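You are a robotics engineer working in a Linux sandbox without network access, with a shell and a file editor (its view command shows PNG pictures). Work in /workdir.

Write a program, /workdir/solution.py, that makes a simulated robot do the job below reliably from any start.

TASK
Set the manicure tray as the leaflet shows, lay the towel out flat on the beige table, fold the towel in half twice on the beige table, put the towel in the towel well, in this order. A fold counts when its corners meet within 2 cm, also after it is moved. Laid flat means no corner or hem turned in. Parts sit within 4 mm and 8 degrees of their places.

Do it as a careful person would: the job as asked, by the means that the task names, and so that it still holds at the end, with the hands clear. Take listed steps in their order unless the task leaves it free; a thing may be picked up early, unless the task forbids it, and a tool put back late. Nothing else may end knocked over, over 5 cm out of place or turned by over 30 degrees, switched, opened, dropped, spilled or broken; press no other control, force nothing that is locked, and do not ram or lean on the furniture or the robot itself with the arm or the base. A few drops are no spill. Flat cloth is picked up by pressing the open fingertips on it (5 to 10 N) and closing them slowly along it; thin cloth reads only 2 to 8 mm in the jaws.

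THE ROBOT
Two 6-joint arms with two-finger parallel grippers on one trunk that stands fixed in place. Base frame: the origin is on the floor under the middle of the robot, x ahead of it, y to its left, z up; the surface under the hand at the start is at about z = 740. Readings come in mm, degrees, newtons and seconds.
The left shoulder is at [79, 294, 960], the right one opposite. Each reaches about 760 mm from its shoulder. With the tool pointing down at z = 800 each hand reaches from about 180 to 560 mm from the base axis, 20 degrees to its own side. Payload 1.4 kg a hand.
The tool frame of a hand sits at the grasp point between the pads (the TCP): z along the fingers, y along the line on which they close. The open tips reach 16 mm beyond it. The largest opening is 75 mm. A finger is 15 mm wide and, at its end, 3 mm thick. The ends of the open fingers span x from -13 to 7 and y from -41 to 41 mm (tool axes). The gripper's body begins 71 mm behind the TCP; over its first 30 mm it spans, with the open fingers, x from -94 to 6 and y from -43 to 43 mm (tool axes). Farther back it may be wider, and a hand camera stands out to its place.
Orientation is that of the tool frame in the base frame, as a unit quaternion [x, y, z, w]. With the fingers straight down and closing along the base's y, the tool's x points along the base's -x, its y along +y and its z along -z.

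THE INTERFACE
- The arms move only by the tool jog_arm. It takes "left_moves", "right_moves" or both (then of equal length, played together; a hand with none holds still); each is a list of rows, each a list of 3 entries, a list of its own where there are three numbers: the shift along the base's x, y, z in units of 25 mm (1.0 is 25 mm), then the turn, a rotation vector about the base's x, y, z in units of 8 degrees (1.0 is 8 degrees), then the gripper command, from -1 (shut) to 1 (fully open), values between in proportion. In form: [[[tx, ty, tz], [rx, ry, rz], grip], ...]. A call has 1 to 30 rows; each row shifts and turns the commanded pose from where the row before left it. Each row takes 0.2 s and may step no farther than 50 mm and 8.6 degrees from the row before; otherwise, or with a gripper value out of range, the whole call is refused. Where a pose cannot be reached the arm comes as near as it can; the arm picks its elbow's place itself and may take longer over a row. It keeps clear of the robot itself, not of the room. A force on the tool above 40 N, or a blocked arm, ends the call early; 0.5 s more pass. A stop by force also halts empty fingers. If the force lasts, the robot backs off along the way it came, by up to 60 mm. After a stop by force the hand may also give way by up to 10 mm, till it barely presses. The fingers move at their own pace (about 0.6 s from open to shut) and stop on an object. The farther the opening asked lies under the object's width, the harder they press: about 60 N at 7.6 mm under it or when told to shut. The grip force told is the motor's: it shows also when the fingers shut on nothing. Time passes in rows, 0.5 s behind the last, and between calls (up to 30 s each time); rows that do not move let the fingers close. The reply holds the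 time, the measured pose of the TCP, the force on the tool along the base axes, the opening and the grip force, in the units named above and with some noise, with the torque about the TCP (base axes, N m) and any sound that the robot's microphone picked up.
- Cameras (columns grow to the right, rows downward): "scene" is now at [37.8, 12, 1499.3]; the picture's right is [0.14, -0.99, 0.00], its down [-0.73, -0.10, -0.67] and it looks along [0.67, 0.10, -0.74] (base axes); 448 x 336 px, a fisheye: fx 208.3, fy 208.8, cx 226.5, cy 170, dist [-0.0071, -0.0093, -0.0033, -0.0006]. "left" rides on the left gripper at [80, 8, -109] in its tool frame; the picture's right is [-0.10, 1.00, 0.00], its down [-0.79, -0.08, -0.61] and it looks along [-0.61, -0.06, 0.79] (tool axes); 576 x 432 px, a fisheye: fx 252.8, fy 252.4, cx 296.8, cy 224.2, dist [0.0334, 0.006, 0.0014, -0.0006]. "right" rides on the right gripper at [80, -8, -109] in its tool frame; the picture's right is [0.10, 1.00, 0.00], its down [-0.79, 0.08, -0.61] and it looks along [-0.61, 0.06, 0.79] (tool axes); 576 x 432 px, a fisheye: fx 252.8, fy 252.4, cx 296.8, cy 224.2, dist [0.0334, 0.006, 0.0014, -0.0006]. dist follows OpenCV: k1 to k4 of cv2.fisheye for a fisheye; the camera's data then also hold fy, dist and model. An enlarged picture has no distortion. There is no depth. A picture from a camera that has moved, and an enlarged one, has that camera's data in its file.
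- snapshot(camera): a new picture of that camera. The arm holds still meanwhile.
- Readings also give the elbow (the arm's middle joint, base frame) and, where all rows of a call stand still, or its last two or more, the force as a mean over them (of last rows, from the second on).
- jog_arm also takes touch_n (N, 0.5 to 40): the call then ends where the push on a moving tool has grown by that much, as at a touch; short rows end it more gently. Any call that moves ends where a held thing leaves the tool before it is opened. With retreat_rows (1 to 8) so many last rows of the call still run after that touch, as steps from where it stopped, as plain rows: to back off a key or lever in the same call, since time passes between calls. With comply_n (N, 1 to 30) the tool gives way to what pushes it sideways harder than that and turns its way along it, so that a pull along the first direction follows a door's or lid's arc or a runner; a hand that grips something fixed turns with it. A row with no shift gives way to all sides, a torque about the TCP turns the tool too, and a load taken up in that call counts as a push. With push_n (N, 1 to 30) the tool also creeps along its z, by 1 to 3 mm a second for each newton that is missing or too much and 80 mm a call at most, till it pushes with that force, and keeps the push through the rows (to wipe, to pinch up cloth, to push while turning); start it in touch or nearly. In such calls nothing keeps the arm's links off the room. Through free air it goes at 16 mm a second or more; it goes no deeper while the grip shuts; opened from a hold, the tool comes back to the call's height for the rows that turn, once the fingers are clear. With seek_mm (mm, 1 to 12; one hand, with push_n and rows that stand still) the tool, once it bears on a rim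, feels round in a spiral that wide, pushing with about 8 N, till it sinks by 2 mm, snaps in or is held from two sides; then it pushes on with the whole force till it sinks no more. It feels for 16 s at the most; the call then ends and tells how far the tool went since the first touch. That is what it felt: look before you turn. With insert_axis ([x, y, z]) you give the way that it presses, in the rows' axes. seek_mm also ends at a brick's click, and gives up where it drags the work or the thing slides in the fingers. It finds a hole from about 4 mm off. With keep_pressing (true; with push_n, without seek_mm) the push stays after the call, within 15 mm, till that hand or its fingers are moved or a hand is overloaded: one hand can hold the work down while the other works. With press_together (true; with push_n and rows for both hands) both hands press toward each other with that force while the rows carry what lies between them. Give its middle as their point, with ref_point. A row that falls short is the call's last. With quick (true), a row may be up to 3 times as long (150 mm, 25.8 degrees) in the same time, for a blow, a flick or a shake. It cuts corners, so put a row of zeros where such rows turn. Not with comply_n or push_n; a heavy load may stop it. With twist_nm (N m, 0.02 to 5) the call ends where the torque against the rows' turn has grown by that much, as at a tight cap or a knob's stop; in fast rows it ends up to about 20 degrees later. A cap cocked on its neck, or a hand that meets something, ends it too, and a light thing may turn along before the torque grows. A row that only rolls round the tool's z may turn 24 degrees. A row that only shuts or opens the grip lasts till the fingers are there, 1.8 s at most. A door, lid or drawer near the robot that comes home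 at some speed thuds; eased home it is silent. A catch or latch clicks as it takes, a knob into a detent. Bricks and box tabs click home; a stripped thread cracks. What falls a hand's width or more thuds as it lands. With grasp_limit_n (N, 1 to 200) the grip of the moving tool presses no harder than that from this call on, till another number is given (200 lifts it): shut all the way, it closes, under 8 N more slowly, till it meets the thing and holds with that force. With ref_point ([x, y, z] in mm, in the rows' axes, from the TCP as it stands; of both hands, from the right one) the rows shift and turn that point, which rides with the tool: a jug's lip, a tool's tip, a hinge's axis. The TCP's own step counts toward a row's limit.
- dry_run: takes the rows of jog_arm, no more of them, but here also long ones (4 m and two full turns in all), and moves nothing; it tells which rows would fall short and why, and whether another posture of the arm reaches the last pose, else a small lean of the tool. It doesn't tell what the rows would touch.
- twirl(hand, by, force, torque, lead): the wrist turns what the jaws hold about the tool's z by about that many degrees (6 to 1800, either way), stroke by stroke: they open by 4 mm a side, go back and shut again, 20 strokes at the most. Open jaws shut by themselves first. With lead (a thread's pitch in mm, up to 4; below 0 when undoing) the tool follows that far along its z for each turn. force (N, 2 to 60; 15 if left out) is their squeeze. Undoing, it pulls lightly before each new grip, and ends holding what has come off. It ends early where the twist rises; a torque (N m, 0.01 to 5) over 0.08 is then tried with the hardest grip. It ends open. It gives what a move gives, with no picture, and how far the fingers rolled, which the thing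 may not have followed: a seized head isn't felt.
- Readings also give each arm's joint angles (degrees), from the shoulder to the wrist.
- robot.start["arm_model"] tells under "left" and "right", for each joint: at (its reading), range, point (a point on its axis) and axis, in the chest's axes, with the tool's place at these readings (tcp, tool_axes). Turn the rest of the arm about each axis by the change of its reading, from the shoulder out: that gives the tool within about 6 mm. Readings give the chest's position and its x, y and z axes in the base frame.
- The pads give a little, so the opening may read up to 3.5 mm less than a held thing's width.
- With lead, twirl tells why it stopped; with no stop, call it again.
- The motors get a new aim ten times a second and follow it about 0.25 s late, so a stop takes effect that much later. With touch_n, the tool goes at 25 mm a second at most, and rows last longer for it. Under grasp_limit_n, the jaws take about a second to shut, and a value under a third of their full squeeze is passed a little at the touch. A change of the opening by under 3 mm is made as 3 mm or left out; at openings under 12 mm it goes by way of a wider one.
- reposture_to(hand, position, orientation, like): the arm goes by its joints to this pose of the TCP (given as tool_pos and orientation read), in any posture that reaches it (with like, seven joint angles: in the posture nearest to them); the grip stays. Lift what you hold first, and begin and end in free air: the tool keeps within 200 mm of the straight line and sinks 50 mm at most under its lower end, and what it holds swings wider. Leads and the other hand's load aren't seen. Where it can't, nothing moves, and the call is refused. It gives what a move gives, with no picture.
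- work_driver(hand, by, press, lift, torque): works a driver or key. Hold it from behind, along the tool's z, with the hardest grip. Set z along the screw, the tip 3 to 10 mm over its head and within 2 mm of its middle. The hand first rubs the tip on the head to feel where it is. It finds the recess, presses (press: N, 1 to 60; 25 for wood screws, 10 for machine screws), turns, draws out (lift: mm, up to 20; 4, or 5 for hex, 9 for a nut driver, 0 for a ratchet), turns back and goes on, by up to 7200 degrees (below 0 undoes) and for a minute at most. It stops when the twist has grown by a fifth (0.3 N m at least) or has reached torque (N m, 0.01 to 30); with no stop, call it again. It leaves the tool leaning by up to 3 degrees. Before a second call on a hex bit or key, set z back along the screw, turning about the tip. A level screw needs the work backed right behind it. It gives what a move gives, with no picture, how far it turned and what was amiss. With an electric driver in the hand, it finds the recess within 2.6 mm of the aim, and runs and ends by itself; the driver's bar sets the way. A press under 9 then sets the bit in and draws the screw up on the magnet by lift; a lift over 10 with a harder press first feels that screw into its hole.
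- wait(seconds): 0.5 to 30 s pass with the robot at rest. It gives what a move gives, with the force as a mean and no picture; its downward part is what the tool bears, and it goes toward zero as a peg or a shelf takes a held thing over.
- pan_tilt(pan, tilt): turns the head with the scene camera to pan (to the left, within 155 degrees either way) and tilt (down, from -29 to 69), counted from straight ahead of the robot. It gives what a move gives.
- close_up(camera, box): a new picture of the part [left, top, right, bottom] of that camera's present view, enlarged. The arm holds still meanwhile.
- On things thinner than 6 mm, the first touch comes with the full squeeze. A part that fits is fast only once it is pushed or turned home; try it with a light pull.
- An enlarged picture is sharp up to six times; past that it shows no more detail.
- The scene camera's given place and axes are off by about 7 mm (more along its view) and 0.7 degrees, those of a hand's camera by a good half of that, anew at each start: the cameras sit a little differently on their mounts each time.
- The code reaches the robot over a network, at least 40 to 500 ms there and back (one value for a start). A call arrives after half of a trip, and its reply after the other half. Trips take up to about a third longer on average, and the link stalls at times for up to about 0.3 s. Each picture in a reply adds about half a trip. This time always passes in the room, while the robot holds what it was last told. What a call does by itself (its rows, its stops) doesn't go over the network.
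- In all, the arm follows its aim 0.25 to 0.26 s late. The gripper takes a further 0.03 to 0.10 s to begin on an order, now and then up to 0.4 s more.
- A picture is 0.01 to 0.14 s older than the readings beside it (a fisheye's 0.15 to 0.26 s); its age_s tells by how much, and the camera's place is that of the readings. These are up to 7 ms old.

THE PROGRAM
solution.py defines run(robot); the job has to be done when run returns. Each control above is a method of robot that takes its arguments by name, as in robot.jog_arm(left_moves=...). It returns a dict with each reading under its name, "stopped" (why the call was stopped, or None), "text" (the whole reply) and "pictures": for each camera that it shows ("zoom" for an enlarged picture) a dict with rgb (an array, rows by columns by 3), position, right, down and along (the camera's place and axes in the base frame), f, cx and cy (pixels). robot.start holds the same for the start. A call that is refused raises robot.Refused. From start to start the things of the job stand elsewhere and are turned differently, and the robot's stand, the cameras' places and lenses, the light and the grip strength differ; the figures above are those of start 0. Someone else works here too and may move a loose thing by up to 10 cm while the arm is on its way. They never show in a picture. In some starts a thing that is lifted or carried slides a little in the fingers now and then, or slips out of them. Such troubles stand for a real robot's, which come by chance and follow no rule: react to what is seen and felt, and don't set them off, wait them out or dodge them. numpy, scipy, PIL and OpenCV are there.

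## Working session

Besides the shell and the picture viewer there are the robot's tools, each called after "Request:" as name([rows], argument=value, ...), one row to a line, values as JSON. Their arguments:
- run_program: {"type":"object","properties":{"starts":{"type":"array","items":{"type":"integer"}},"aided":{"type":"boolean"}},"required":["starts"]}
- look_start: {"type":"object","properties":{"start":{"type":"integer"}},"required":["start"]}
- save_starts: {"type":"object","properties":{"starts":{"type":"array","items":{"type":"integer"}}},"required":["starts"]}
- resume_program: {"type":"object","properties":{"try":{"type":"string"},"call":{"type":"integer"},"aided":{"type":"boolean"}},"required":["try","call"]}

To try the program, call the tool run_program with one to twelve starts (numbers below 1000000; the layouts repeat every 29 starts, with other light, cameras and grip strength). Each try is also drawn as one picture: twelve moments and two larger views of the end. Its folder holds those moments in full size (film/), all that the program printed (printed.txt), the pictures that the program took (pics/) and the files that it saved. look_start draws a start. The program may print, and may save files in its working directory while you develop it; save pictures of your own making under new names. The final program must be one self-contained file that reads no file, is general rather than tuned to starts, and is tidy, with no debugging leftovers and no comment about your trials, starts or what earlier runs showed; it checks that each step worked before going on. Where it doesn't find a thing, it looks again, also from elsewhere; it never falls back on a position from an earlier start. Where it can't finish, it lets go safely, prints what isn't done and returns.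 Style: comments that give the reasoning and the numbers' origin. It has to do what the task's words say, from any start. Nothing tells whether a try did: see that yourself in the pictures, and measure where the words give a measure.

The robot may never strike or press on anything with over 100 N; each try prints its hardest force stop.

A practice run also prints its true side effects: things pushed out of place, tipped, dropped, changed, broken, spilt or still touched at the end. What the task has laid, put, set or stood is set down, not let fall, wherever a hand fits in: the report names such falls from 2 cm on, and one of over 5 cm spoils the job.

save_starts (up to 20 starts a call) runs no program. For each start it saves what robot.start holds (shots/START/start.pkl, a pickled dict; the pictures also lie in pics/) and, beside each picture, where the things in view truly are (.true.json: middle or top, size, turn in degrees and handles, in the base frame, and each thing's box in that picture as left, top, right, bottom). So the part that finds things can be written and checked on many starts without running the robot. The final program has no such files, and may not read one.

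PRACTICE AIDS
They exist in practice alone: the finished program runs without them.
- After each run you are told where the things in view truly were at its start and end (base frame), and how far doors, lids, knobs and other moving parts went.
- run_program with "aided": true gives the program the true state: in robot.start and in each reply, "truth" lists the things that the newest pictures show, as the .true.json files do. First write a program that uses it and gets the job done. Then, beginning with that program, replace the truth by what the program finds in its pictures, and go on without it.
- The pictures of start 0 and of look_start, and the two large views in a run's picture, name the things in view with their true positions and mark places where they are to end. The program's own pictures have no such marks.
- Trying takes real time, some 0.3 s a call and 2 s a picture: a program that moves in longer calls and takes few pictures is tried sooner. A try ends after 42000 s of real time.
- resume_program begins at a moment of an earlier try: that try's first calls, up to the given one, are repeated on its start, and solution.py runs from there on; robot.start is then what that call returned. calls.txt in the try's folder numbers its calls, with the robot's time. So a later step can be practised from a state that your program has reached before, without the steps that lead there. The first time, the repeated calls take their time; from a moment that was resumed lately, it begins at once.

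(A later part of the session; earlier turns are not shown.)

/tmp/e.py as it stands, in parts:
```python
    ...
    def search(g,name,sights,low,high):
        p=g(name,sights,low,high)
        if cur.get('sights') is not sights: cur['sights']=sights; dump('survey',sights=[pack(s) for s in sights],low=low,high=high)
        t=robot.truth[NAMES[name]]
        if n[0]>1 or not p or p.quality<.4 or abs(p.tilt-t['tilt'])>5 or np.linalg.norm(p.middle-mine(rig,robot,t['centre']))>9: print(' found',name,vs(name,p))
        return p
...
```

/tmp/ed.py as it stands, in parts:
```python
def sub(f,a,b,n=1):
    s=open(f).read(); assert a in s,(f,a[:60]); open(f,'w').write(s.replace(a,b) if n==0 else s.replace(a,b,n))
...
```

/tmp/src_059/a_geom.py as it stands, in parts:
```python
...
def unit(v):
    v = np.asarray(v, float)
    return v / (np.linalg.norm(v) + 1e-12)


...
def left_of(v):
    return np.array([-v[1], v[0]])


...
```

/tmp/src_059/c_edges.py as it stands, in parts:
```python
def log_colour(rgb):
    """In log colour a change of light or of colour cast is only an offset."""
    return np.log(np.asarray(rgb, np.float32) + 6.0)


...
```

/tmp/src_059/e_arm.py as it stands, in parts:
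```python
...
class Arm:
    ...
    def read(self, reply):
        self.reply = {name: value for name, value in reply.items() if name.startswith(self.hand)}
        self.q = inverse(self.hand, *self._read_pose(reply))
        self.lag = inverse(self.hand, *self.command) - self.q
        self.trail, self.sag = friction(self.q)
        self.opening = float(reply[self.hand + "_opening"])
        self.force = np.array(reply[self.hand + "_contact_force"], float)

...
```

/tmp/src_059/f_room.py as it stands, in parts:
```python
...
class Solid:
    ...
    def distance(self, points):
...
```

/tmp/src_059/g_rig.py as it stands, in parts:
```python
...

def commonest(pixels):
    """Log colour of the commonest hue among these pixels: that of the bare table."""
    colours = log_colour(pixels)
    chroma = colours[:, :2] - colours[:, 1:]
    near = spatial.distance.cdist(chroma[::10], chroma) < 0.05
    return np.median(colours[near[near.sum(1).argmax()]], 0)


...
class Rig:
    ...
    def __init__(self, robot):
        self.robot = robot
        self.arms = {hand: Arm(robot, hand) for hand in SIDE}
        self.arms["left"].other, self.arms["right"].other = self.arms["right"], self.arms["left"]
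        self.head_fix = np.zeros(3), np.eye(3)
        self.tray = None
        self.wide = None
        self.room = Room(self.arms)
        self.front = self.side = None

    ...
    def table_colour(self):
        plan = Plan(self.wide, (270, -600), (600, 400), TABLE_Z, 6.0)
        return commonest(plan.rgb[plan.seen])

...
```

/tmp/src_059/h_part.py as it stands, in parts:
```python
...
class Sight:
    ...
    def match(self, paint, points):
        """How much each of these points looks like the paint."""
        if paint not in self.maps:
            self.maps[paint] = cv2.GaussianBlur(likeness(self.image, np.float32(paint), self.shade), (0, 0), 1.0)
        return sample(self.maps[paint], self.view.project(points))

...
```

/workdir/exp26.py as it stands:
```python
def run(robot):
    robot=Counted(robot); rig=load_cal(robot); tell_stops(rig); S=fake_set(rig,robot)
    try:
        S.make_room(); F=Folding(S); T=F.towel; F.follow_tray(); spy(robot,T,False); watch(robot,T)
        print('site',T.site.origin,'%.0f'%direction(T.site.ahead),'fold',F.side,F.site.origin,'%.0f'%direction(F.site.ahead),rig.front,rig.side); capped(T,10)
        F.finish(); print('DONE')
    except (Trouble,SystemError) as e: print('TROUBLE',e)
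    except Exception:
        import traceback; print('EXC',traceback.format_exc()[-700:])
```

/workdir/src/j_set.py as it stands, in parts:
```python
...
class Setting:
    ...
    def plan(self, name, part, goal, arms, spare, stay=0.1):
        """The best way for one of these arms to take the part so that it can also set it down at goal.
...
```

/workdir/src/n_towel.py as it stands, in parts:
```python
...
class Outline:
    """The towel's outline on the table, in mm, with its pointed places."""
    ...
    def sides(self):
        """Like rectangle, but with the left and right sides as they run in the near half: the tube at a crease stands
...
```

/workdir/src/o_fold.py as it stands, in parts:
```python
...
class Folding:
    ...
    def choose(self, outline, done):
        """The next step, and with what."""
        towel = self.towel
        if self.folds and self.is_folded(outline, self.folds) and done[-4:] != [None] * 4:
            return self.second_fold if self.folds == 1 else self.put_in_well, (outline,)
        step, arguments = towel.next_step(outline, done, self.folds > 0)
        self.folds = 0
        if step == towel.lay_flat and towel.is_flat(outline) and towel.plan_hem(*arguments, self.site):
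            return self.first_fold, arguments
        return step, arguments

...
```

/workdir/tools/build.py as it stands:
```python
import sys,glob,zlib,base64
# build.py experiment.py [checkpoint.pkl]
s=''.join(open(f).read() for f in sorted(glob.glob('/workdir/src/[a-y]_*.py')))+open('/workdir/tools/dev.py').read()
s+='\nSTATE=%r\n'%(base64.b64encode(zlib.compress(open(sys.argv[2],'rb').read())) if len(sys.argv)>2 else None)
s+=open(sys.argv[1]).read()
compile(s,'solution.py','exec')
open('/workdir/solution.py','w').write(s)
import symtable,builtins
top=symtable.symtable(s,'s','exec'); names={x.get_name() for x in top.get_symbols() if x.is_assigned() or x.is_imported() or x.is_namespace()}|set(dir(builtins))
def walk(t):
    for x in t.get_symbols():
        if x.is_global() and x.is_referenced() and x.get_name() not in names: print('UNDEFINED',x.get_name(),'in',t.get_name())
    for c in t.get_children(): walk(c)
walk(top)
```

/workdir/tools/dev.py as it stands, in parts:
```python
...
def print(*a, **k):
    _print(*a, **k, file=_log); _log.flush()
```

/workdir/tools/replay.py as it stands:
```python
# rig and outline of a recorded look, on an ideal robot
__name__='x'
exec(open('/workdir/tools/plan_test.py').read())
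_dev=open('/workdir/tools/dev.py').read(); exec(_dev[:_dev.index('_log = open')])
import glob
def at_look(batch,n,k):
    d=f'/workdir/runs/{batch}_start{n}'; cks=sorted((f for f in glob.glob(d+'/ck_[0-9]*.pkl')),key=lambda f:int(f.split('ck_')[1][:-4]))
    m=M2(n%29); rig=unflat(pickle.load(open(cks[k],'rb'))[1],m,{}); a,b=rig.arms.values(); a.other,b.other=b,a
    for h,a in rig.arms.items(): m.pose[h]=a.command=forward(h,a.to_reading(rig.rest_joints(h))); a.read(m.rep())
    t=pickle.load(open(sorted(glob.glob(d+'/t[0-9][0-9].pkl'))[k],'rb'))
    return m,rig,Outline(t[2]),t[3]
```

```bash
cd /workdir && cp -r src /tmp/src_061 && cat > /tmp/p1.py <<'E'
exec(open('/tmp/ed.py').read())
sub('src/g_rig.py','''def commonest(pixels):
    """Log colour of the commonest hue among these pixels: that of the bare table."""
    colours = log_colour(pixels)
    chroma = colours[:, :2] - colours[:, 1:]
    near = spatial.distance.cdist(chroma[::10], chroma) < 0.05
    return np.median(colours[near[near.sum(1).argmax()]], 0)
''','''def commonest(pixels, like=None):
    """Log colour of the bare table: the commonest hue among these pixels, or that nearest to one known.

    The towel may show more of itself than the table does, so its purple (0.45 more blue than green) is passed over."""
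    colours = log_colour(pixels)
    chroma = np.diff(colours)
    near = spatial.distance.cdist(chroma[::10], chroma) < 0.05
    likely = chroma[::10, 1] < 0.25 if like is None else np.linalg.norm(chroma[::10] - np.diff(like), axis=1) < 0.08
    return np.median(colours[near[(near.sum(1) * likely).argmax()]], 0)
''')
sub('src/g_rig.py','''        return commonest(plan.rgb[plan.seen])''','''        colour = commonest(plan.rgb[plan.seen], self.table)
        self.table = colour if self.table is None else self.table
        return colour''')
sub('src/g_rig.py','''        self.tray = None
        self.wide = None
''','''        self.tray = self.wide = self.table = None
''')
E
cat /tmp/ed.py; python /tmp/p1.py; grep -n "def unflat" -A22 tools/dev.py; cat tools/comp.py; python tools/comp.py 061
```

```text
def sub(f,a,b,n=1):
    s=open(f).read(); assert a in s,(f,a[:60]); open(f,'w').write(s.replace(a,b) if n==0 else s.replace(a,b,n))
def cut(f,a,b,new):
    s=open(f).read(); i=s.index(a); j=s.index(b,i) if b else len(s); open(f,'w').write(s[:i]+new+s[j:])
36:def unflat(o, robot, memo):
37-    if isinstance(o, tuple):
38-        if o[0] == '@robot': return robot
39-        if o[0] == '@ref': return memo[o[1]]
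40-        if o[0] == '@dict': return dict([(unflat(k, robot, memo), unflat(v, robot, memo)) for k, v in o[1]])
41-        if o[0] == '@tup': return tuple(unflat(v, robot, memo) for v in o[1])
42-        x = object.__new__(globals()[o[1]]); memo[o[2]] = x
43-        for k, v in o[3].items(): x.__dict__[k] = unflat(v, robot, memo)
44-        return x
45-    if isinstance(o, dict): return {k: unflat(v, robot, memo) for k, v in o.items()}
46-    if isinstance(o, list): return [unflat(v, robot, memo) for v in o]
47-    return o
48-def checkpoint(robot, name, obj):
49-    pickle.dump((robot.n, flat(obj, {})), open('ck_%s.pkl' % name, 'wb'))
50-def restore(robot):
51-    import zlib
52-    n, o = pickle.loads(zlib.decompress(base64.b64decode(STATE)))
53-    robot.n = n
54-    o = unflat(o, robot, {}); rig = getattr(o, 'rig', o); a, b = rig.arms.values(); a.other, b.other = b, a
55-    for x in (a, b):
56-        if not hasattr(x, 'reply'): x.read(robot.wait(seconds=0.5))
57-    return o
58-_log = open('log.txt', 'w')
import sys,re,glob,numpy as np
np.set_printoptions(precision=0,suppress=True)
I=lambda a: str(np.round(a).astype(int).tolist()).replace(', ',',')
for d in sorted(sum((glob.glob('/workdir/runs/%s_*'%b) for b in sys.argv[1:]),[]),key=lambda d:(d.split('/')[-1][:3],int(d.split('start')[1]))):
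    L=open(d+'/log.txt').read().split('\n'); flat=None; pin={}; let=None
    for l in L:
        if l.startswith('site'): side=int(re.search(r'fold (-?1)',l).group(1))
        m=re.match(r' pinch (\w+) \[ *([\d.-]+) +([\d.-]+) *\].*yaw (-?\d+) tilt (\d+) -> ([\d.]+)',l)
        if m: pin[m.group(1)]=(np.array([float(m.group(2)),float(m.group(3))]),int(m.group(4)),int(m.group(5)),m.group(6))
        m=re.match(r"  let (\[.*?'\]) (\[\[.*?\]\]) (\[\[.*\]\])",l)
        if m: let=(m.group(1),np.array(eval(m.group(2)),float),np.array(eval(m.group(3)),float))
        m=re.match(r'(\w+) call \d+ t \d+ (\[\[.*?\]\])',l)
        if not m: continue
        c=np.array(eval(m.group(2)),float)
        if m.group(1)=='first_fold' and len(let[1])==2:
            k={h:np.linalg.norm(flat[:,:2]-pin[h][0],axis=1).argmin() for h in ('right','left')}
            def fr(a,b): v=(b-a)[:2]; v=v/np.linalg.norm(v); return np.c_[[v[1],-v[0]],v]
            A0=fr(flat[k['right']],flat[k['left']]); b={h:[j for j in range(4) if j not in k.values() and (j-k[h])%2][0] for h in k}
            A=fr(c[b['right']],c[b['left']]); s=''
            for i,h in enumerate(('right','left')):
                s+=' | %s y%d t%d %s pin%s cor%s hold%s land%s'%(h[0],pin[h][1],pin[h][2],pin[h][3],I((pin[h][0]-flat[k[h],:2])@A0),I((let[1][i]-let[2][k[h],:2])@A),I((let[1][i]-c[b[h],:2])@A),I((let[1][i]-c[k[h],:2])@A))
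            print(d.split('start')[1],'%+d'%side,s)
        flat=c
0 -1  | r y83 t30 6.8 pin[40,12] cor[0,9] hold[34,18] land[40,6] | l y77 t30 3.7 pin[41,-15] cor[0,-9] hold[40,-5] land[34,-13]
1 -1  | r y81 t30 3.7 pin[40,9] cor[-1,7] hold[33,19] land[48,-3] | l y-82 t10 4.0 pin[41,-15] cor[2,-20] hold[41,-7] land[32,-20]
4 -1  | r y-269 t30 6.4 pin[41,13] cor[-1,2] hold[36,7] land[42,-2] | l y88 t30 3.6 pin[41,-11] cor[2,-15] hold[41,-11] land[33,-16]
5 +1  | r y88 t30 4.4 pin[42,15] cor[1,11] hold[45,5] land[42,9] | l y-268 t20 4.2 pin[42,-12] cor[3,-14] hold[34,-21] land[38,-14]
12 -1  | r y76 t30 7.3 pin[41,13] cor[5,8] hold[30,20] land[39,9] | l y89 t30 3.9 pin[41,-14] cor[-1,-16] hold[39,-7] land[32,-13]
16 -1  | r y79 t30 3.8 pin[44,11] cor[4,9] hold[33,20] land[47,0] | l y82 t20 4.2 pin[46,-14] cor[4,-14] hold[47,-3] land[37,-17]
19 +1  | r y88 t20 5.9 pin[41,13] cor[1,7] hold[47,3] land[42,5] | l y89 t10 5.0 pin[40,-16] cor[3,-17] hold[30,-23] land[35,-14]
21 +1  | r y77 t38 5.3 pin[42,12] cor[0,3] hold[42,6] land[43,4] | l y-261 t30 4.2 pin[43,-11] cor[9,-21] hold[29,-21] land[42,-16]
26 +1  | r y76 t30 6.1 pin[40,7] cor[-2,6] hold[42,5] land[41,3] | l y-79 t0 4.4 pin[39,-18] cor[9,-19] hold[29,-21] land[37,-17]
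```

```bash
cd /workdir && python tools/comp2.py 059 060 061 | cut -c1-210
```

```text
59 88 +1 Tm1 [-5,14] pin [65,40] y-7 8.1 Bs moved [-1,-9] [-1,0] hold [71,-39] at let Tm [-73,7,62] Bm [-24,-36,26] land Tm [-68,51] Bm [-66,38] 142
59 95 -1 Tm1 [-13,14] pin [58,42] y0 8.0 Bs moved [0,-5] [-1,-1] hold [62,-48] at let Tm [-56,-8,71] Bm [-28,-11,65] land Tm [-62,51] Bm [-44,46] 137
59 97 -1 Tm1 [-7,17] pin [65,44] y0 8.4 Bs moved [-1,-4] [-1,-1] hold [72,-46] at let Tm [-72,17,66] Bm [-51,-36,46] land Tm [-76,47] Bm [-67,43] 136
59 100 -1 Tm1 [-9,14] pin [62,43] y0 7.1 Bs moved [-1,-7] [-1,-1] hold [65,-46] at let Tm [-64,17,74] Bm [-43,-29,42] land Tm [-65,54] Bm [-57,41] 145
59 104 -1 Tm1 [-14,18] pin [59,44] y2 7.8 Bs moved [0,-6] [-1,-1] hold [66,-48] at let Tm [-69,20,69] Bm [-49,-24,46] land Tm [-63,50] Bm [-45,42] 138
59 105 -1 Tm1 [-26,16] pin [45,47] y1 7.3 Bs moved [-2,-7] [0,0] hold [51,-44] at let Tm [-63,14,86] Bm [-59,-42,69] land Tm [-72,52] Bm [-64,24] 151
59 107 +1 Tm1 [-4,14] pin [66,44] y0 9.0 Bs moved [0,-8] [-2,1] hold [65,-36] at let Tm [-72,1,74] Bm [-40,-39,38] land Tm [-75,45] Bm [-65,36] 139
59 109 -1 Tm1 [-12,23] pin [59,41] y1 7.2 Bs moved [-1,-7] [-1,-1] hold [70,-42] at let Tm [-67,23,65] Bm [-46,-22,43] land Tm [-67,53] Bm [-48,49] 138
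59 110 +1 Tm1 [-6,22] pin [68,41] y0 8.5 Bs moved [-1,-7] [0,0] hold [70,-34] at let Tm [-71,13,56] Bm [-57,9,61] land Tm [-70,39] Bm [-73,23] 147
59 111 +1 Tm1 [-10,12] pin [63,42] y3 8.7 Bs moved [-1,-6] [-1,0] hold [68,-39] at let Tm [-66,13,75] Bm [-43,-31,54] land Tm [-66,52] Bm [-58,41] 137
60 118 -1 Tm1 [-4,11] pin [69,42] y2 10.7 Bs moved [-2,-3] [-1,-1] hold [72,-46] at let Tm [-59,-8,78] Bm [-49,-13,53] land Tm [-69,54] Bm [-59,35] 147
60 119 -1 Tm1 [-7,14] pin [66,43] y2 8.1 Bs moved [-2,-9] [0,-1] hold [68,-42] at let Tm [-63,12,78] Bm [-50,-33,54] land Tm [-70,48] Bm [-67,33] 145
60 121 -1 Tm1 [1,7] pin [66,43] y3 10.8 Bs moved [-1,-4] [0,0] hold [65,-51] at let Tm [-61,-17,61] Bm [-60,-22,46] land Tm [-64,55] Bm [-67,36] 143
60 123 -1 Tm1 [-4,15] pin [70,42] y1 7.3 Bs moved [0,-6] [-1,0] hold [72,-40] at let Tm [-78,6,61] Bm [-49,-41,39] land Tm [-77,43] Bm [-72,42] 142
60 125 -1 Tm1 [-3,15] pin [69,46] y3 8.8 Bs moved [-2,-9] [-2,0] hold [70,-42] at let Tm [-68,9,78] Bm [-53,-35,53] land Tm [-74,48] Bm [-72,34] 145
60 127 -1 Tm1 [-8,15] pin [66,43] y0 8.4 Bs moved [-1,-5] [-1,-2] hold [73,-41] at let Tm [-69,17,70] Bm [-46,-39,42] land Tm [-72,49] Bm [-65,40] 144
60 128 -1 Tm1 [1,4] pin [69,44] y1 8.2 Bs moved [-2,-7] [0,-1] hold [68,-46] at let Tm [-60,-5,84] Bm [-59,-27,54] land Tm [-69,59] Bm [-71,39] 147
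60 130 -1 Tm1 [-8,16] pin [63,44] y0 7.4 Bs moved [-3,-9] [0,-2] hold [68,-39] at let Tm [-64,15,72] Bm [-44,-38,46] land Tm [-68,46] Bm [-61,34] 146
60 137 +1 Tm1 [-2,5] pin [75,41] y-9 8.7 Bs moved [0,-9] [-1,-1] hold [71,-40] at let Tm [-69,6,74] Bm [-40,-41,33] land Tm [-73,60] Bm [-73,45] 146
60 141 -1 Tm1 [-11,19] pin [63,44] y0 12.2 Bs moved [-2,-4] [-1,-1] hold [71,-41] at let Tm [-72,3,69] Bm [-49,-17,63] land Tm [-71,47] Bm [-56,41] 144
60 143 -1 Tm1 [-4,8] pin [68,45] y1 8.4 Bs moved [-2,-8] [0,-1] hold [66,-42] at let Tm [-64,13,72] Bm [-45,-41,45] land Tm [-70,44] Bm [-67,31] 145
61 0 -1 Tm1 [-6,12] pin [66,46] y3 8.8 Bs moved [-3,-6] [0,-1] hold [68,-37] at let Tm [-61,-2,80] Bm [-49,-39,45] land Tm [-72,57] Bm [-67,44] 144
61 1 -1 Tm1 [-15,22] pin [56,43] y0 7.5 Bs moved [-2,-7] [-1,0] hold [67,-39] at let Tm [-65,16,70] Bm [-43,-23,45] land Tm [-65,46] Bm [-52,41] 140
61 4 -1 Tm1 [-6,9] pin [67,45] y-1 12.0 Bs moved [-1,-5] [-1,-1] hold [68,-41] at let Tm [-60,-24,65] Bm [-52,-29,51] land Tm [-70,47] Bm [-67,33] 149
61 5 +1 Tm1 [-4,8] pin [70,43] y-26 8.6 Bs moved [-1,-9] [0,1] hold [68,-41] at let Tm [-62,-16,68] Bm [-45,-37,37] land Tm [-71,61] Bm [-69,47] 145
61 12 -1 Tm1 [-9,11] pin [63,45] y-1 8.1 Bs moved [-4,-3] [0,0] hold [69,-43] at let Tm [-64,1,81] Bm [-49,-34,48] land Tm [-70,52] Bm [-64,36] 145
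61 16 -1 Tm1 [-14,20] pin [58,43] y-5 6.5 Bs moved [-2,-6] [-1,-1] hold [73,-33] at let Tm [-70,13,72] Bm [-44,-24,43] land Tm [-68,49] Bm [-52,39] 147
61 19 +1 Tm1 [-5,8] pin [65,42] y-2 8.1 Bs moved [-1,-10] [-1,1] hold [69,-39] at let Tm [-63,-1,76] Bm [-35,-43,34] land Tm [-66,53] Bm [-66,36] 142
61 21 +1 Tm1 [-13,5] pin [61,40] y-8 8.4 Bs moved [-2,-8] [0,0] hold [71,-44] at let Tm [-72,0,73] Bm [-32,-36,56] land Tm [-69,63] Bm [-62,45] 145
61 26 +1 Tm1 [-8,5] pin [61,40] y4 8.8 Bs moved [0,-5] [-1,0] hold [65,-46] at let Tm [-69,-18,61] Bm [-44,-37,45] land Tm [-70,53] Bm [-67,34] 141
```

```bash
cd /workdir && cat tools/holds.py; python tools/holds.py v/m.png 235 061 6:0-9 28:0-9; grep -v "^  let" runs/061_start6/log.txt | cut -c1-190; grep -v "^  let" runs/061_start28/log.txt | cut -c1-190
```

```text
# holds.py out height batch start...: each look with the pinches that followed it
import sys,glob,pickle,re,cv2,numpy as np
out,H,b=sys.argv[1],int(sys.argv[2]),sys.argv[3]; rows=[]
for s in sys.argv[4:]:
    s,_,rng=s.partition(':'); d=f'runs/{b}_start{s}'; steps=[]
    for l in open(d+'/log.txt'):
        if re.match(r'\S+ call \d+ t \d+ \[\[',l): steps.append([l.split()[0]])
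        m=re.match(r' pinch (\w+) \[ *([-\d.]+) +([-\d.]+) *\] L ([\d.]+) op ([\d.]+) cost \S+ yaw (\S+) tilt (\S+) -> (\S+)',l)
        if m and steps: steps[-1].append(m.groups())
    fs=sorted(glob.glob(d+'/**/t[0-9][0-9].pkl',recursive=True)); ims=[]
    for k,(f,st) in enumerate(zip(fs,steps)):
        if rng and not int(rng.split('-')[0])<=k<=int(rng.split('-')[-1]): continue
        rgb,low,pts,c=pickle.load(open(f,'rb')); im=np.ascontiguousarray(rgb.transpose(1,0,2)[::-1,::-1]); im=np.clip(im*(110/np.median(im)),0,255).astype(np.uint8); h,w=im.shape[:2]
        px=lambda p:(int(w-1-(p[1]-low[1])/.7),int(h-1-(p[0]-low[0])/.7))
        for j,p in enumerate(c): cv2.putText(im,str(j),(px(p)[0]-6,px(p)[1]+6),0,.7,(255,60,60),2)
        for hand,x,y,L,op,yaw,tilt,wd in st[1:]:
            p=np.array([float(x),float(y)]); a=np.radians(float(yaw)+90); u=np.array([np.cos(a),np.sin(a)])*14; col=(0,255,0) if hand=='left' else (255,255,0)
            cv2.line(im,px(p-u),px(p+u),col,2); cv2.circle(im,px(p),5,col,-1); cv2.putText(im,'L%s %s'%(L,wd),(px(p)[0]+8,px(p)[1]-8),0,.55,col,1)
        cv2.putText(im,'%s.%d>%s x%d y%d'%(s,k,steps[k+1][0] if k+1<len(steps) else '',low[0]+25,low[1]+25),(3,16),0,.55,(255,255,255),1)
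        ims.append(cv2.resize(im,None,fx=H/550,fy=H/550,interpolation=cv2.INTER_AREA))
    hh=max(i.shape[0] for i in ims); rows.append(np.hstack([np.pad(i,((0,hh-i.shape[0]),(0,3),(0,0))) for i in ims]))
W=max(r.shape[1] for r in rows); cv2.imwrite(out,np.vstack([np.pad(r,((0,3),(0,W-r.shape[1]),(0,0))) for r in rows])[...,::-1])
  room 65 33.0 [419.9  23.3 100.3]
  push right 10.92100449221613 [ 0.  0. -1.] 0.9999836398769234
  room 43 6.464288442925909 [423.9  -3.2  98.2]
site [250. 168.] 0 fold -1 [290. 184.] 0 204.0 518.0
None call 36 t 47 [[479, 278, 744], [399, 218, 743], [245, 141, 747], [415, 279, 755]] open 0.23 top 810.0 sides [ 99 172 219  64] area 208 rect [278. 115.]
 pinch left [419.5 246.1] L 2 op 56.0 cost 27 yaw 37 tilt 20 -> 0.0
 pinch left [423.7 240.5] L 2 op 63.0 cost 28 yaw 37 tilt 20 -> 6.8
 pinch right [276.1 163.2] L 0 op 46.0 cost 11 yaw 67 tilt 20 -> 6.4
turn_over call 73 t 151 [[504, 383, 743], [367, 244, 743], [510, 166, 743], [532, 401, 765]] open 0.5 top 786.0 sides [195 162 237  39] area 446 rect [233. 262.]
 pinch left [397.8 259. ] L 0 op 46.0 cost 0 yaw 26 tilt 0 -> 0.0
 pinch left [380.2 247.5] L 0 op 53.0 cost 0 yaw 26 tilt 0 -> 4.4
draw_corner call 103 t 220 [[465, 244, 752], [279, 234, 743], [506, 317, 743], [671, 342, 747]] open 0.58 top 772.0 sides [186 242 166 228] area 493 rect [406. 176.]
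 pinch left [643.9 335.5] L 0 op 46.0 cost 18 yaw 6 tilt 38 -> 5.2
 pinch right [326.2 259. ] L 1 op 54.0 cost 66 yaw -55 tilt 30 -> 5.6
lay_across call 140 t 316 [[456, 238, 743], [307, 119, 743], [431, 335, 743], [303, 507, 743]] open 0.53 top 774.0 sides [190 249 214 309] area 457 rect [191. 392.]
 pinch left [443.  318.6] L 0 op 46.0 cost 3 yaw 80 tilt 0 -> 4.4
 pinch right [316.  150.2] L 0 op 46.0 cost 8 yaw 40 tilt 20 -> 5.6
lay_across call 174 t 399 [[477, 178, 743], [293, 169, 749], [306, 424, 757], [426, 509, 746]] open 0.77 top 777.0 sides [184 255 148 335] area 664 rect [214. 338.]
 pinch left [460.3 219.3] L 1 op 54.0 cost 35 yaw 25 tilt 0 -> 5.2
 pinch right [293.  195.5] L 0 op 46.0 cost 40 yaw 62 tilt 49 -> 5.2
turn_over call 208 t 491 [[502, 391, 753], [464, 205, 796], [311, 287, 754], [294, 391, 744]] open 0.6 top 806.0 sides [194 178 106 208] area 512 rect [273. 207.]
 pinch left [351.2 255.6] L 1.5 op 54.0 cost 0 yaw -4 tilt 0 -> 6.4
shift call 225 t 521 [[430, 355, 753], [461, 168, 792], [297, 170, 755], [241, 268, 744]] open 0.59 top 804.0 sides [193 168 113 209] area 503 rect [274. 203.]
 pinch left [486.5 343.7] L 1 op 54.0 cost 12 yaw 19 tilt 20 -> 7.2
 pinch right [272.9 257.7] L 0 op 46.0 cost 26 yaw 76 tilt 38 -> 3.6
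turn_over call 255 t 601 [[547, 366, 778], [497, 343, 742], [501, 174, 743], [529, 192, 747]] open 0.44 top 779.0 sides [ 65 169  34 177] area 390 rect [179. 300.]
 pinch left [480.1 175.5] L 0 op 46.0 cost 0 yaw 56 tilt 0 -> 7.2
draw_corner call 276 t 651 [[635, 315, 743], [492, 341, 743], [269, 243, 743], [402, 211, 743]] open 0.45 top 769.0 sides [145 243 136 255] area 371 rect [387. 128.]
 pinch left [618.9 305. ] L 0 op 46.0 cost 16 yaw -21 tilt 30 -> 6.4
 pinch right [292.5 234.8] L 0 op 46.0 cost 31 yaw -51 tilt 30 -> 8.0
lay_across call 313 t 749 [[306, 505, 743], [436, 396, 743], [264, 172, 743], [449, 207, 748]] open 0.51 top 795.0 sides [169 282 188 331] area 412 rect [197. 345.]
TROUBLE cap
  room 12 12 [366.7 -58.4 -74.9]
  push right 8.211207242671119 [ 0.  0. -1.] 0.12405522190066563
  room 3 3 [367.5 -64.8 -73.6]
site [260. 120.] 0 fold -1 [290. 160.] 0 190.0 478.0
None call 34 t 44 [[428, 268, 743], [365, 181, 743], [245, 64, 752], [376, 251, 757]] open 0.27 top 811.0 sides [107 167 228  56] area 236 rect [122. 274.]
 pinch left [391.5 217.3] L 2 op 56.0 cost 12 yaw -120 tilt 0 -> 2.6
 pinch right [277.8  88.4] L 0 op 46.0 cost 20 yaw 60 tilt 38 -> 4.2
turn_over call 64 t 123 [[302, 327, 745], [346, 126, 743], [563, 118, 743], [560, 358, 758]] open 0.72 top 778.0 sides [206 217 240 260] area 631 rect [308. 245.]
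 pinch left [330.6 306.6] L 0 op 46.0 cost 0 yaw -41 tilt 0 -> 4.2
draw_corner call 83 t 169 [[280, 172, 744], [424, 175, 743], [666, 188, 743], [506, 292, 743]] open 0.57 top 772.0 sides [144 242 191 254] area 483 rect [413. 169.]
 pinch left [669. 195.] L 0 op 46.0 cost 40 yaw -58 tilt 49 -> 3.8
 pinch right [318. 169.] L 0 op 46.0 cost 17 yaw -48 tilt 20 -> 4.2
lay_across call 119 t 250 [[278, 114, 749], [458, 203, 743], [300, 461, 743], [406, 355, 742]] open 0.42 top 795.0 sides [201 302 150 273] area 346 rect [187. 345.]
 pinch left [330.  426.8] L 1 op 54.0 cost 31 yaw -106 tilt 30 -> 6.6
 pinch right [301.  144.7] L 0 op 46.0 cost 5 yaw 86 tilt 20 -> 6.1
lay_across call 156 t 342 [[256, 120, 753], [483, 219, 743], [266, 449, 743], [390, 363, 743]] open 0.46 top 788.0 sides [248 316 151 277] area 382 rect [225. 331.]
 pinch left [456. 247.] L 1 op 54.0 cost 19 yaw 47 tilt 10 -> 4.9
 pinch right [281.9 147.9] L 0 op 46.0 cost 19 yaw 63 tilt 30 -> 6.1
turn_over call 187 t 429 [[589, 109, 746], [588, 356, 744], [317, 344, 746], [391, 195, 743]] open 0.73 top 783.0 sides [247 271 166 215] area 620 rect [281. 264.]
 pinch left [364.2 297.8] L 1.5 op 54.0 cost 0 yaw -264 tilt 0 -> 3.8
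shift call 204 t 463 [[623, 158, 753], [543, 397, 743], [231, 289, 744], [370, 191, 743]] open 0.89 top 765.0 sides [251 330 170 254] area 752 rect [343. 256.]
 pinch left [264.7 277.6] L 0 op 46.0 cost 2 yaw -24 tilt 10 -> 4.3
draw_corner call 225 t 509 [[652, 215, 744], [497, 277, 743], [288, 159, 763], [458, 223, 743]] open 0.47 top 774.0 sides [166 240 183 194] area 394 rect [402. 176.]
 pinch left [653.8 264.5] L 0 op 46.0 cost 16 yaw -15 tilt 30 -> 4.0
 pinch right [327.7 174.7] L 0 op 46.0 cost 19 yaw -55 tilt 20 -> 7.0
lay_across call 261 t 605 [[306, 465, 744], [390, 349, 753], [250, 125, 759], [471, 198, 745]] open 0.49 top 786.0 sides [144 264 233 314] area 414 rect [227. 330.]
 pinch left [437.8 220.3] L 1 op 54.0 cost 16 yaw 50 tilt 10 -> 6.5
 pinch right [280.7 152. ] L 0 op 46.0 cost 25 yaw 68 tilt 38 -> 7.2
turn_over call 293 t 694 [[315, 360, 744], [376, 132, 743], [586, 130, 760], [592, 356, 763]] open 0.77 top 780.0 sides [236 210 226 277] area 673 rect [299. 259.]
TROUBLE cap
```

View /workdir/v/m.png

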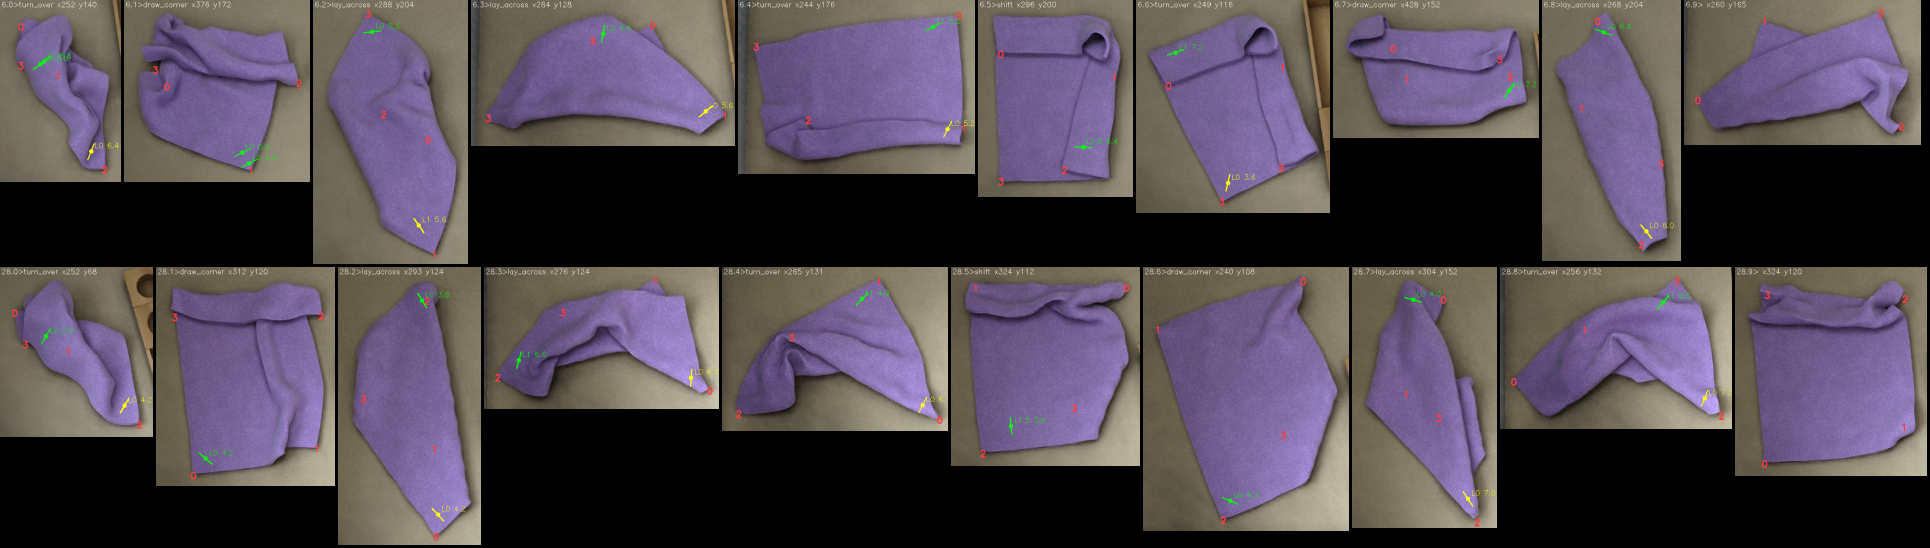

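```bash
cd /workdir && cat > tools/after.py <<'E'
# looks after a given step that were not followed by lay_flat
import sys,glob,re,pickle,cv2,numpy as np
step,out=sys.argv[1],sys.argv[2]; ims=[]; tot=0; names=[]
for d in sorted(sum((glob.glob('runs/%s_*'%b) for b in sys.argv[3:]),[])):
    try: steps=[l.split()[0] for l in open(d+'/log.txt') if re.match(r'\S+ call \d+ t \d+ \[\[',l)]
    except FileNotFoundError: continue
    fs=sorted(glob.glob(d+'/t[0-9][0-9].pkl'))
    for k,(f,s) in enumerate(zip(fs,steps)):
        if s!=step: continue
        tot+=1; nxt=steps[k+1] if k+1<len(steps) else ''
        if nxt=='lay_flat': continue
        rgb,low,pts,c=pickle.load(open(f,'rb')); im=np.ascontiguousarray(rgb.transpose(1,0,2)[::-1,::-1]); im=np.clip(im*(110/np.median(im)),0,255).astype(np.uint8); h,w=im.shape[:2]
        px=lambda p:(int(w-1-(p[1]-low[1])/.7),int(h-1-(p[0]-low[0])/.7))
        for j,p in enumerate(c): cv2.putText(im,str(j),(px(p)[0]-6,px(p)[1]+6),0,.8,(255,60,60),2)
        im=cv2.resize(im,None,fx=.38,fy=.38,interpolation=cv2.INTER_AREA)[:240,:230]; im=np.pad(im,((0,240-im.shape[0]),(0,232-im.shape[1]),(0,0)))
        tag='%s:%s.%d'%(d[6:8],d.split('start')[1],k); names.append(tag); cv2.putText(im,tag+'>'+nxt[:9],(3,12),0,.42,(255,255,255),1); ims.append(im)
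print(len(ims),'of',tot,names); ims+=[ims[0]*0]*(-len(ims)%8)
cv2.imwrite(out,np.vstack([np.hstack(ims[i:i+8]) for i in range(0,len(ims),8)])[...,::-1])
E
python tools/after.py turn_over v/m.png 050 051 052 053 054 055 056 057 058 059 060 061
```

```text
50 of 85 ['53:11.1', '53:12.1', '53:12.3', '53:12.6', '53:12.7', '53:2.1', '53:21.1', '53:25.1', '53:27.2', '53:27.4', '53:27.6', '53:3.4', '53:3.6', '53:3.8', '53:4.1', '53:4.4', '53:4.6', '53:4.8', '53:5.1', '53:5.2', '53:5.3', '53:5.5', '53:5.7', '53:5.8', '53:7.2', '53:7.3', '53:7.5', '53:7.7', '53:9.1', '53:9.3', '53:9.4', '53:9.6', '53:9.8', '54:11.7', '54:27.2', '54:4.5', '54:9.3', '59:100.1', '59:100.5', '59:102.1', '59:93.10', '59:93.13', '60:120.1', '61:23.1', '61:28.1', '61:28.5', '61:28.9', '61:6.1', '61:6.5', '61:6.7']
```

View /workdir/v/m.png

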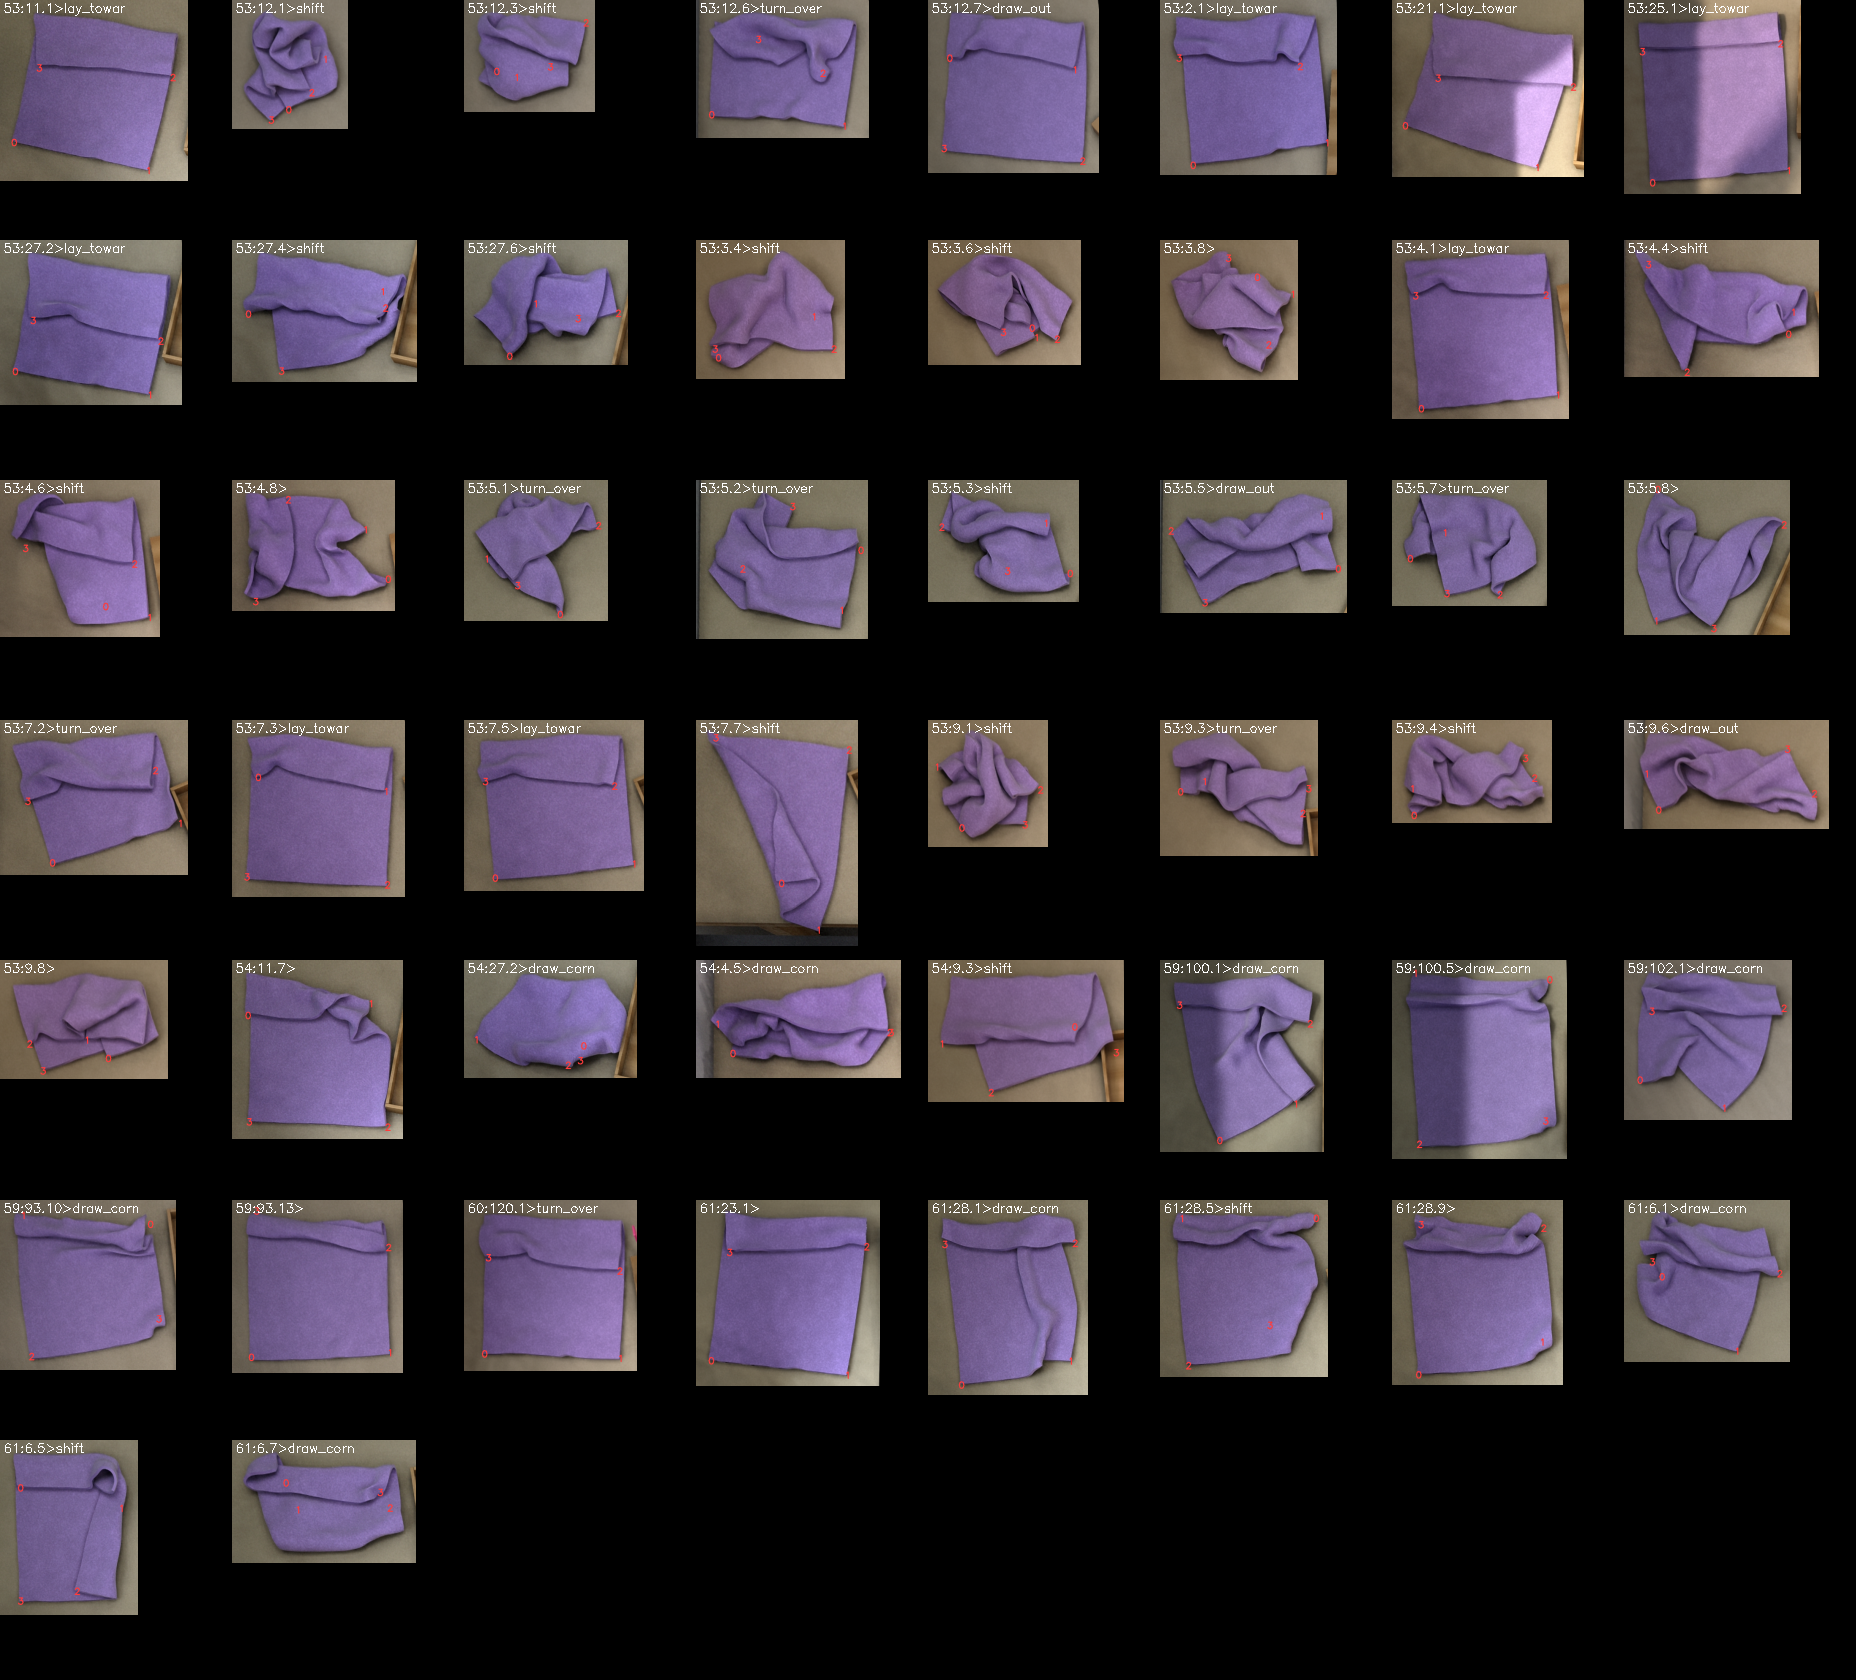

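```bash
cd /workdir && cat > tools/f1.py <<'E'
exec(open('/workdir/tools/replay.py').read())
import re,sys
def folds(batches,step='first_fold'):
    for d in sorted(sum((glob.glob('/workdir/runs/%s_*'%b) for b in batches),[])):
        L=open(d+'/log.txt').read().split('\n'); steps=[l.split()[0] for l in L if re.match(r'\S+ call \d+ t \d+ \[\[',l)]
        side=[int(re.search(r'fold (-?1)',l).group(1)) for l in L if l.startswith('site')]
        for f,s in zip(sorted(glob.glob(d+'/t[0-9][0-9].pkl')),steps):
            if s==step and side:
                rgb,low,pts,c=pickle.load(open(f,'rb')); yield d[-12:].split('/')[-1],side[0],rgb,low,Outline(pts),c
def roles(c,side):
    o=np.argsort(c[:,1]); R,Lf=o[:2],o[2:]
    bl,tl=(Lf[0],Lf[1]) if c[Lf[0],2]<c[Lf[1],2] else (Lf[1],Lf[0]); br=[k for k in R if (k-bl)%2][0]; tr=[k for k in R if k!=br][0]
    left=unit(c[bl,:2]-c[br,:2]); ah=np.array([left[1],-left[0]]); A=np.c_[ah,-side*left]
    return ((br,tr,tl,bl) if side>0 else (bl,tl,tr,br)),A
E
cat > /tmp/t31.py <<'E'
exec(open('/workdir/tools/f1.py').read())
rows=[];ims=[]
for name,side,rgb,low,o,c in folds(['059','060','061']):
    (bs,ts,tm,bm),A=roles(c,side); m,ah,(L,W)=o.sides()
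    u,v=((o.points-m)@np.c_[ah,left_of(ah)]).T; u=u+L/2
    w2=np.median(v[(np.abs(u-35)<12)&(v>40)])-np.median(v[(np.abs(u-35)<12)&(v<-40)])
    Ts,Tm=(c[ts]-c[bs])[:2]@A,(c[tm]-c[bm])[:2]@A
    print(name,side,'L %.0f W %.1f w2 %.1f'%(L,W,w2),Ts.round(),Tm.round(),'hems %.0f %.0f'%(np.linalg.norm(c[bs]-c[bm]),np.linalg.norm(c[ts]-c[tm])))
    rows.append((W,w2,Ts[1],Tm[1]))
    for k in (bm,bs):
        p=((c[k,:2]-low)/.7).astype(int); im=np.pad(rgb,((80,80),(80,80),(0,0)))[p[1]+25:p[1]+135,p[0]+45:p[0]+165]; im=np.ascontiguousarray(im.transpose(1,0,2)[::-1,::-1]); im=np.clip(im*(130/np.median(im)),0,255).astype(np.uint8)
        cv2.putText(im,'%s %s'%(name.split('start')[1],(Tm if k==bm else Ts).round().astype(int).tolist()),(2,10),0,.35,(255,255,255),1); ims.append(im)
r=np.array(rows)
for a in (0,1):
  for b in (2,3):
    k=np.polyfit(r[:,a],r[:,b],1); print(a,b,k,np.std(r[:,b]-np.polyval(k,r[:,a])),np.std(r[:,b]))
ims+=[ims[0]*0]*(-len(ims)%12); cv2.imwrite('/workdir/v/m.png',cv2.resize(np.vstack([np.hstack(ims[i:i+12]) for i in range(0,len(ims),12)])[...,::-1],None,fx=1.3,fy=1.3))
E
python tools/build.py exp26.py >/dev/null; python /tmp/t31.py
```

```text
059_start100 -1 L 175 W 270.9 w2 270.9 [-3. 10.] [-9. 14.] hems 256 252
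059_start102 -1 L 175 W 272.3 w2 273.0 [-3. 10.] [-9. 20.] hems 259 249
059_start104 -1 L 177 W 271.7 w2 272.3 [-5.  8.] [-14.  18.] hems 258 248
059_start105 -1 L 162 W 270.3 w2 273.6 [-20.  10.] [-26.  16.] hems 257 251
059_start107 1 L 173 W 267.4 w2 268.1 [-0. 10.] [-4. 14.] hems 257 253
059_start109 -1 L 176 W 275.9 w2 280.5 [ 5. 17.] [-13.  23.] hems 254 249
059_start110 1 L 176 W 272.3 w2 273.5 [ 6. 15.] [-6. 22.] hems 257 250
059_start111 1 L 176 W 265.1 w2 266.4 [-4.  9.] [-10.  12.] hems 256 253
059_start88 1 L 173 W 267.2 w2 266.3 [7. 6.] [-5. 14.] hems 258 251
059_start93 -1 L 178 W 276.8 w2 284.7 [10. 16.] [-14.  27.] hems 257 247
059_start95 -1 L 178 W 271.1 w2 273.7 [-1.  7.] [-13.  14.] hems 256 249
059_start97 -1 L 174 W 272.8 w2 275.9 [ 6. 12.] [-8. 17.] hems 255 250
060_start118 -1 L 175 W 270.4 w2 273.1 [4. 8.] [-4. 11.] hems 254 251
060_start119 -1 L 174 W 270.3 w2 272.3 [3. 9.] [-6. 14.] hems 256 251
060_start120 -1 L 179 W 273.5 w2 276.0 [ 0. 10.] [-16.  17.] hems 258 252
060_start121 -1 L 174 W 266.2 w2 267.1 [1. 2.] [1. 7.] hems 257 252
060_start123 -1 L 174 W 275.4 w2 278.6 [ 8. 10.] [-4. 15.] hems 257 252
060_start125 -1 L 173 W 269.0 w2 270.5 [-1.  9.] [-3. 14.] hems 258 253
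060_start127 -1 L 174 W 271.6 w2 273.8 [ 2. 11.] [-8. 15.] hems 254 250
060_start128 -1 L 175 W 267.3 w2 268.3 [-1.  3.] [1. 4.] hems 256 255
060_start130 -1 L 175 W 272.0 w2 274.3 [3. 9.] [-8. 16.] hems 257 250
060_start137 1 L 173 W 261.1 w2 261.7 [-1. -2.] [-2.  4.] hems 258 252
060_start141 -1 L 176 W 274.7 w2 278.9 [ 7. 12.] [-11.  20.] hems 257 249
060_start143 -1 L 174 W 269.0 w2 273.8 [4. 4.] [-4.  8.] hems 255 251
061_start0 -1 L 174 W 269.3 w2 272.5 [6. 8.] [-6. 12.] hems 256 251
061_start1 -1 L 178 W 272.4 w2 277.2 [ 9. 13.] [-14.  22.] hems 259 251
061_start12 -1 L 176 W 268.3 w2 271.0 [7. 6.] [-9. 10.] hems 256 252
061_start16 -1 L 177 W 275.1 w2 280.7 [10. 14.] [-15.  20.] hems 254 250
061_start19 1 L 174 W 262.9 w2 260.5 [5. 2.] [-5.  8.] hems 257 251
061_start21 1 L 178 W 258.9 w2 259.1 [-1. -2.] [-13.   5.] hems 257 251
061_start26 1 L 175 W 259.8 w2 259.2 [ 1. -2.] [-8.  5.] hems 255 249
061_start4 -1 L 174 W 269.7 w2 274.7 [8. 5.] [-6.  9.] hems 258 255
061_start5 1 L 172 W 260.6 w2 259.5 [3. 4.] [-4.  8.] hems 256 253
0 2 [   0.9 -238. ] 2.3335018232112046 4.829106614100412
0 3 [   1.1 -272.2] 3.1295208178658327 5.827957974521601
1 2 [   0.6 -165.4] 2.623214137718649 4.829106614100412
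1 3 [   0.7 -186.6] 3.4638501894248104 5.827957974521601
```

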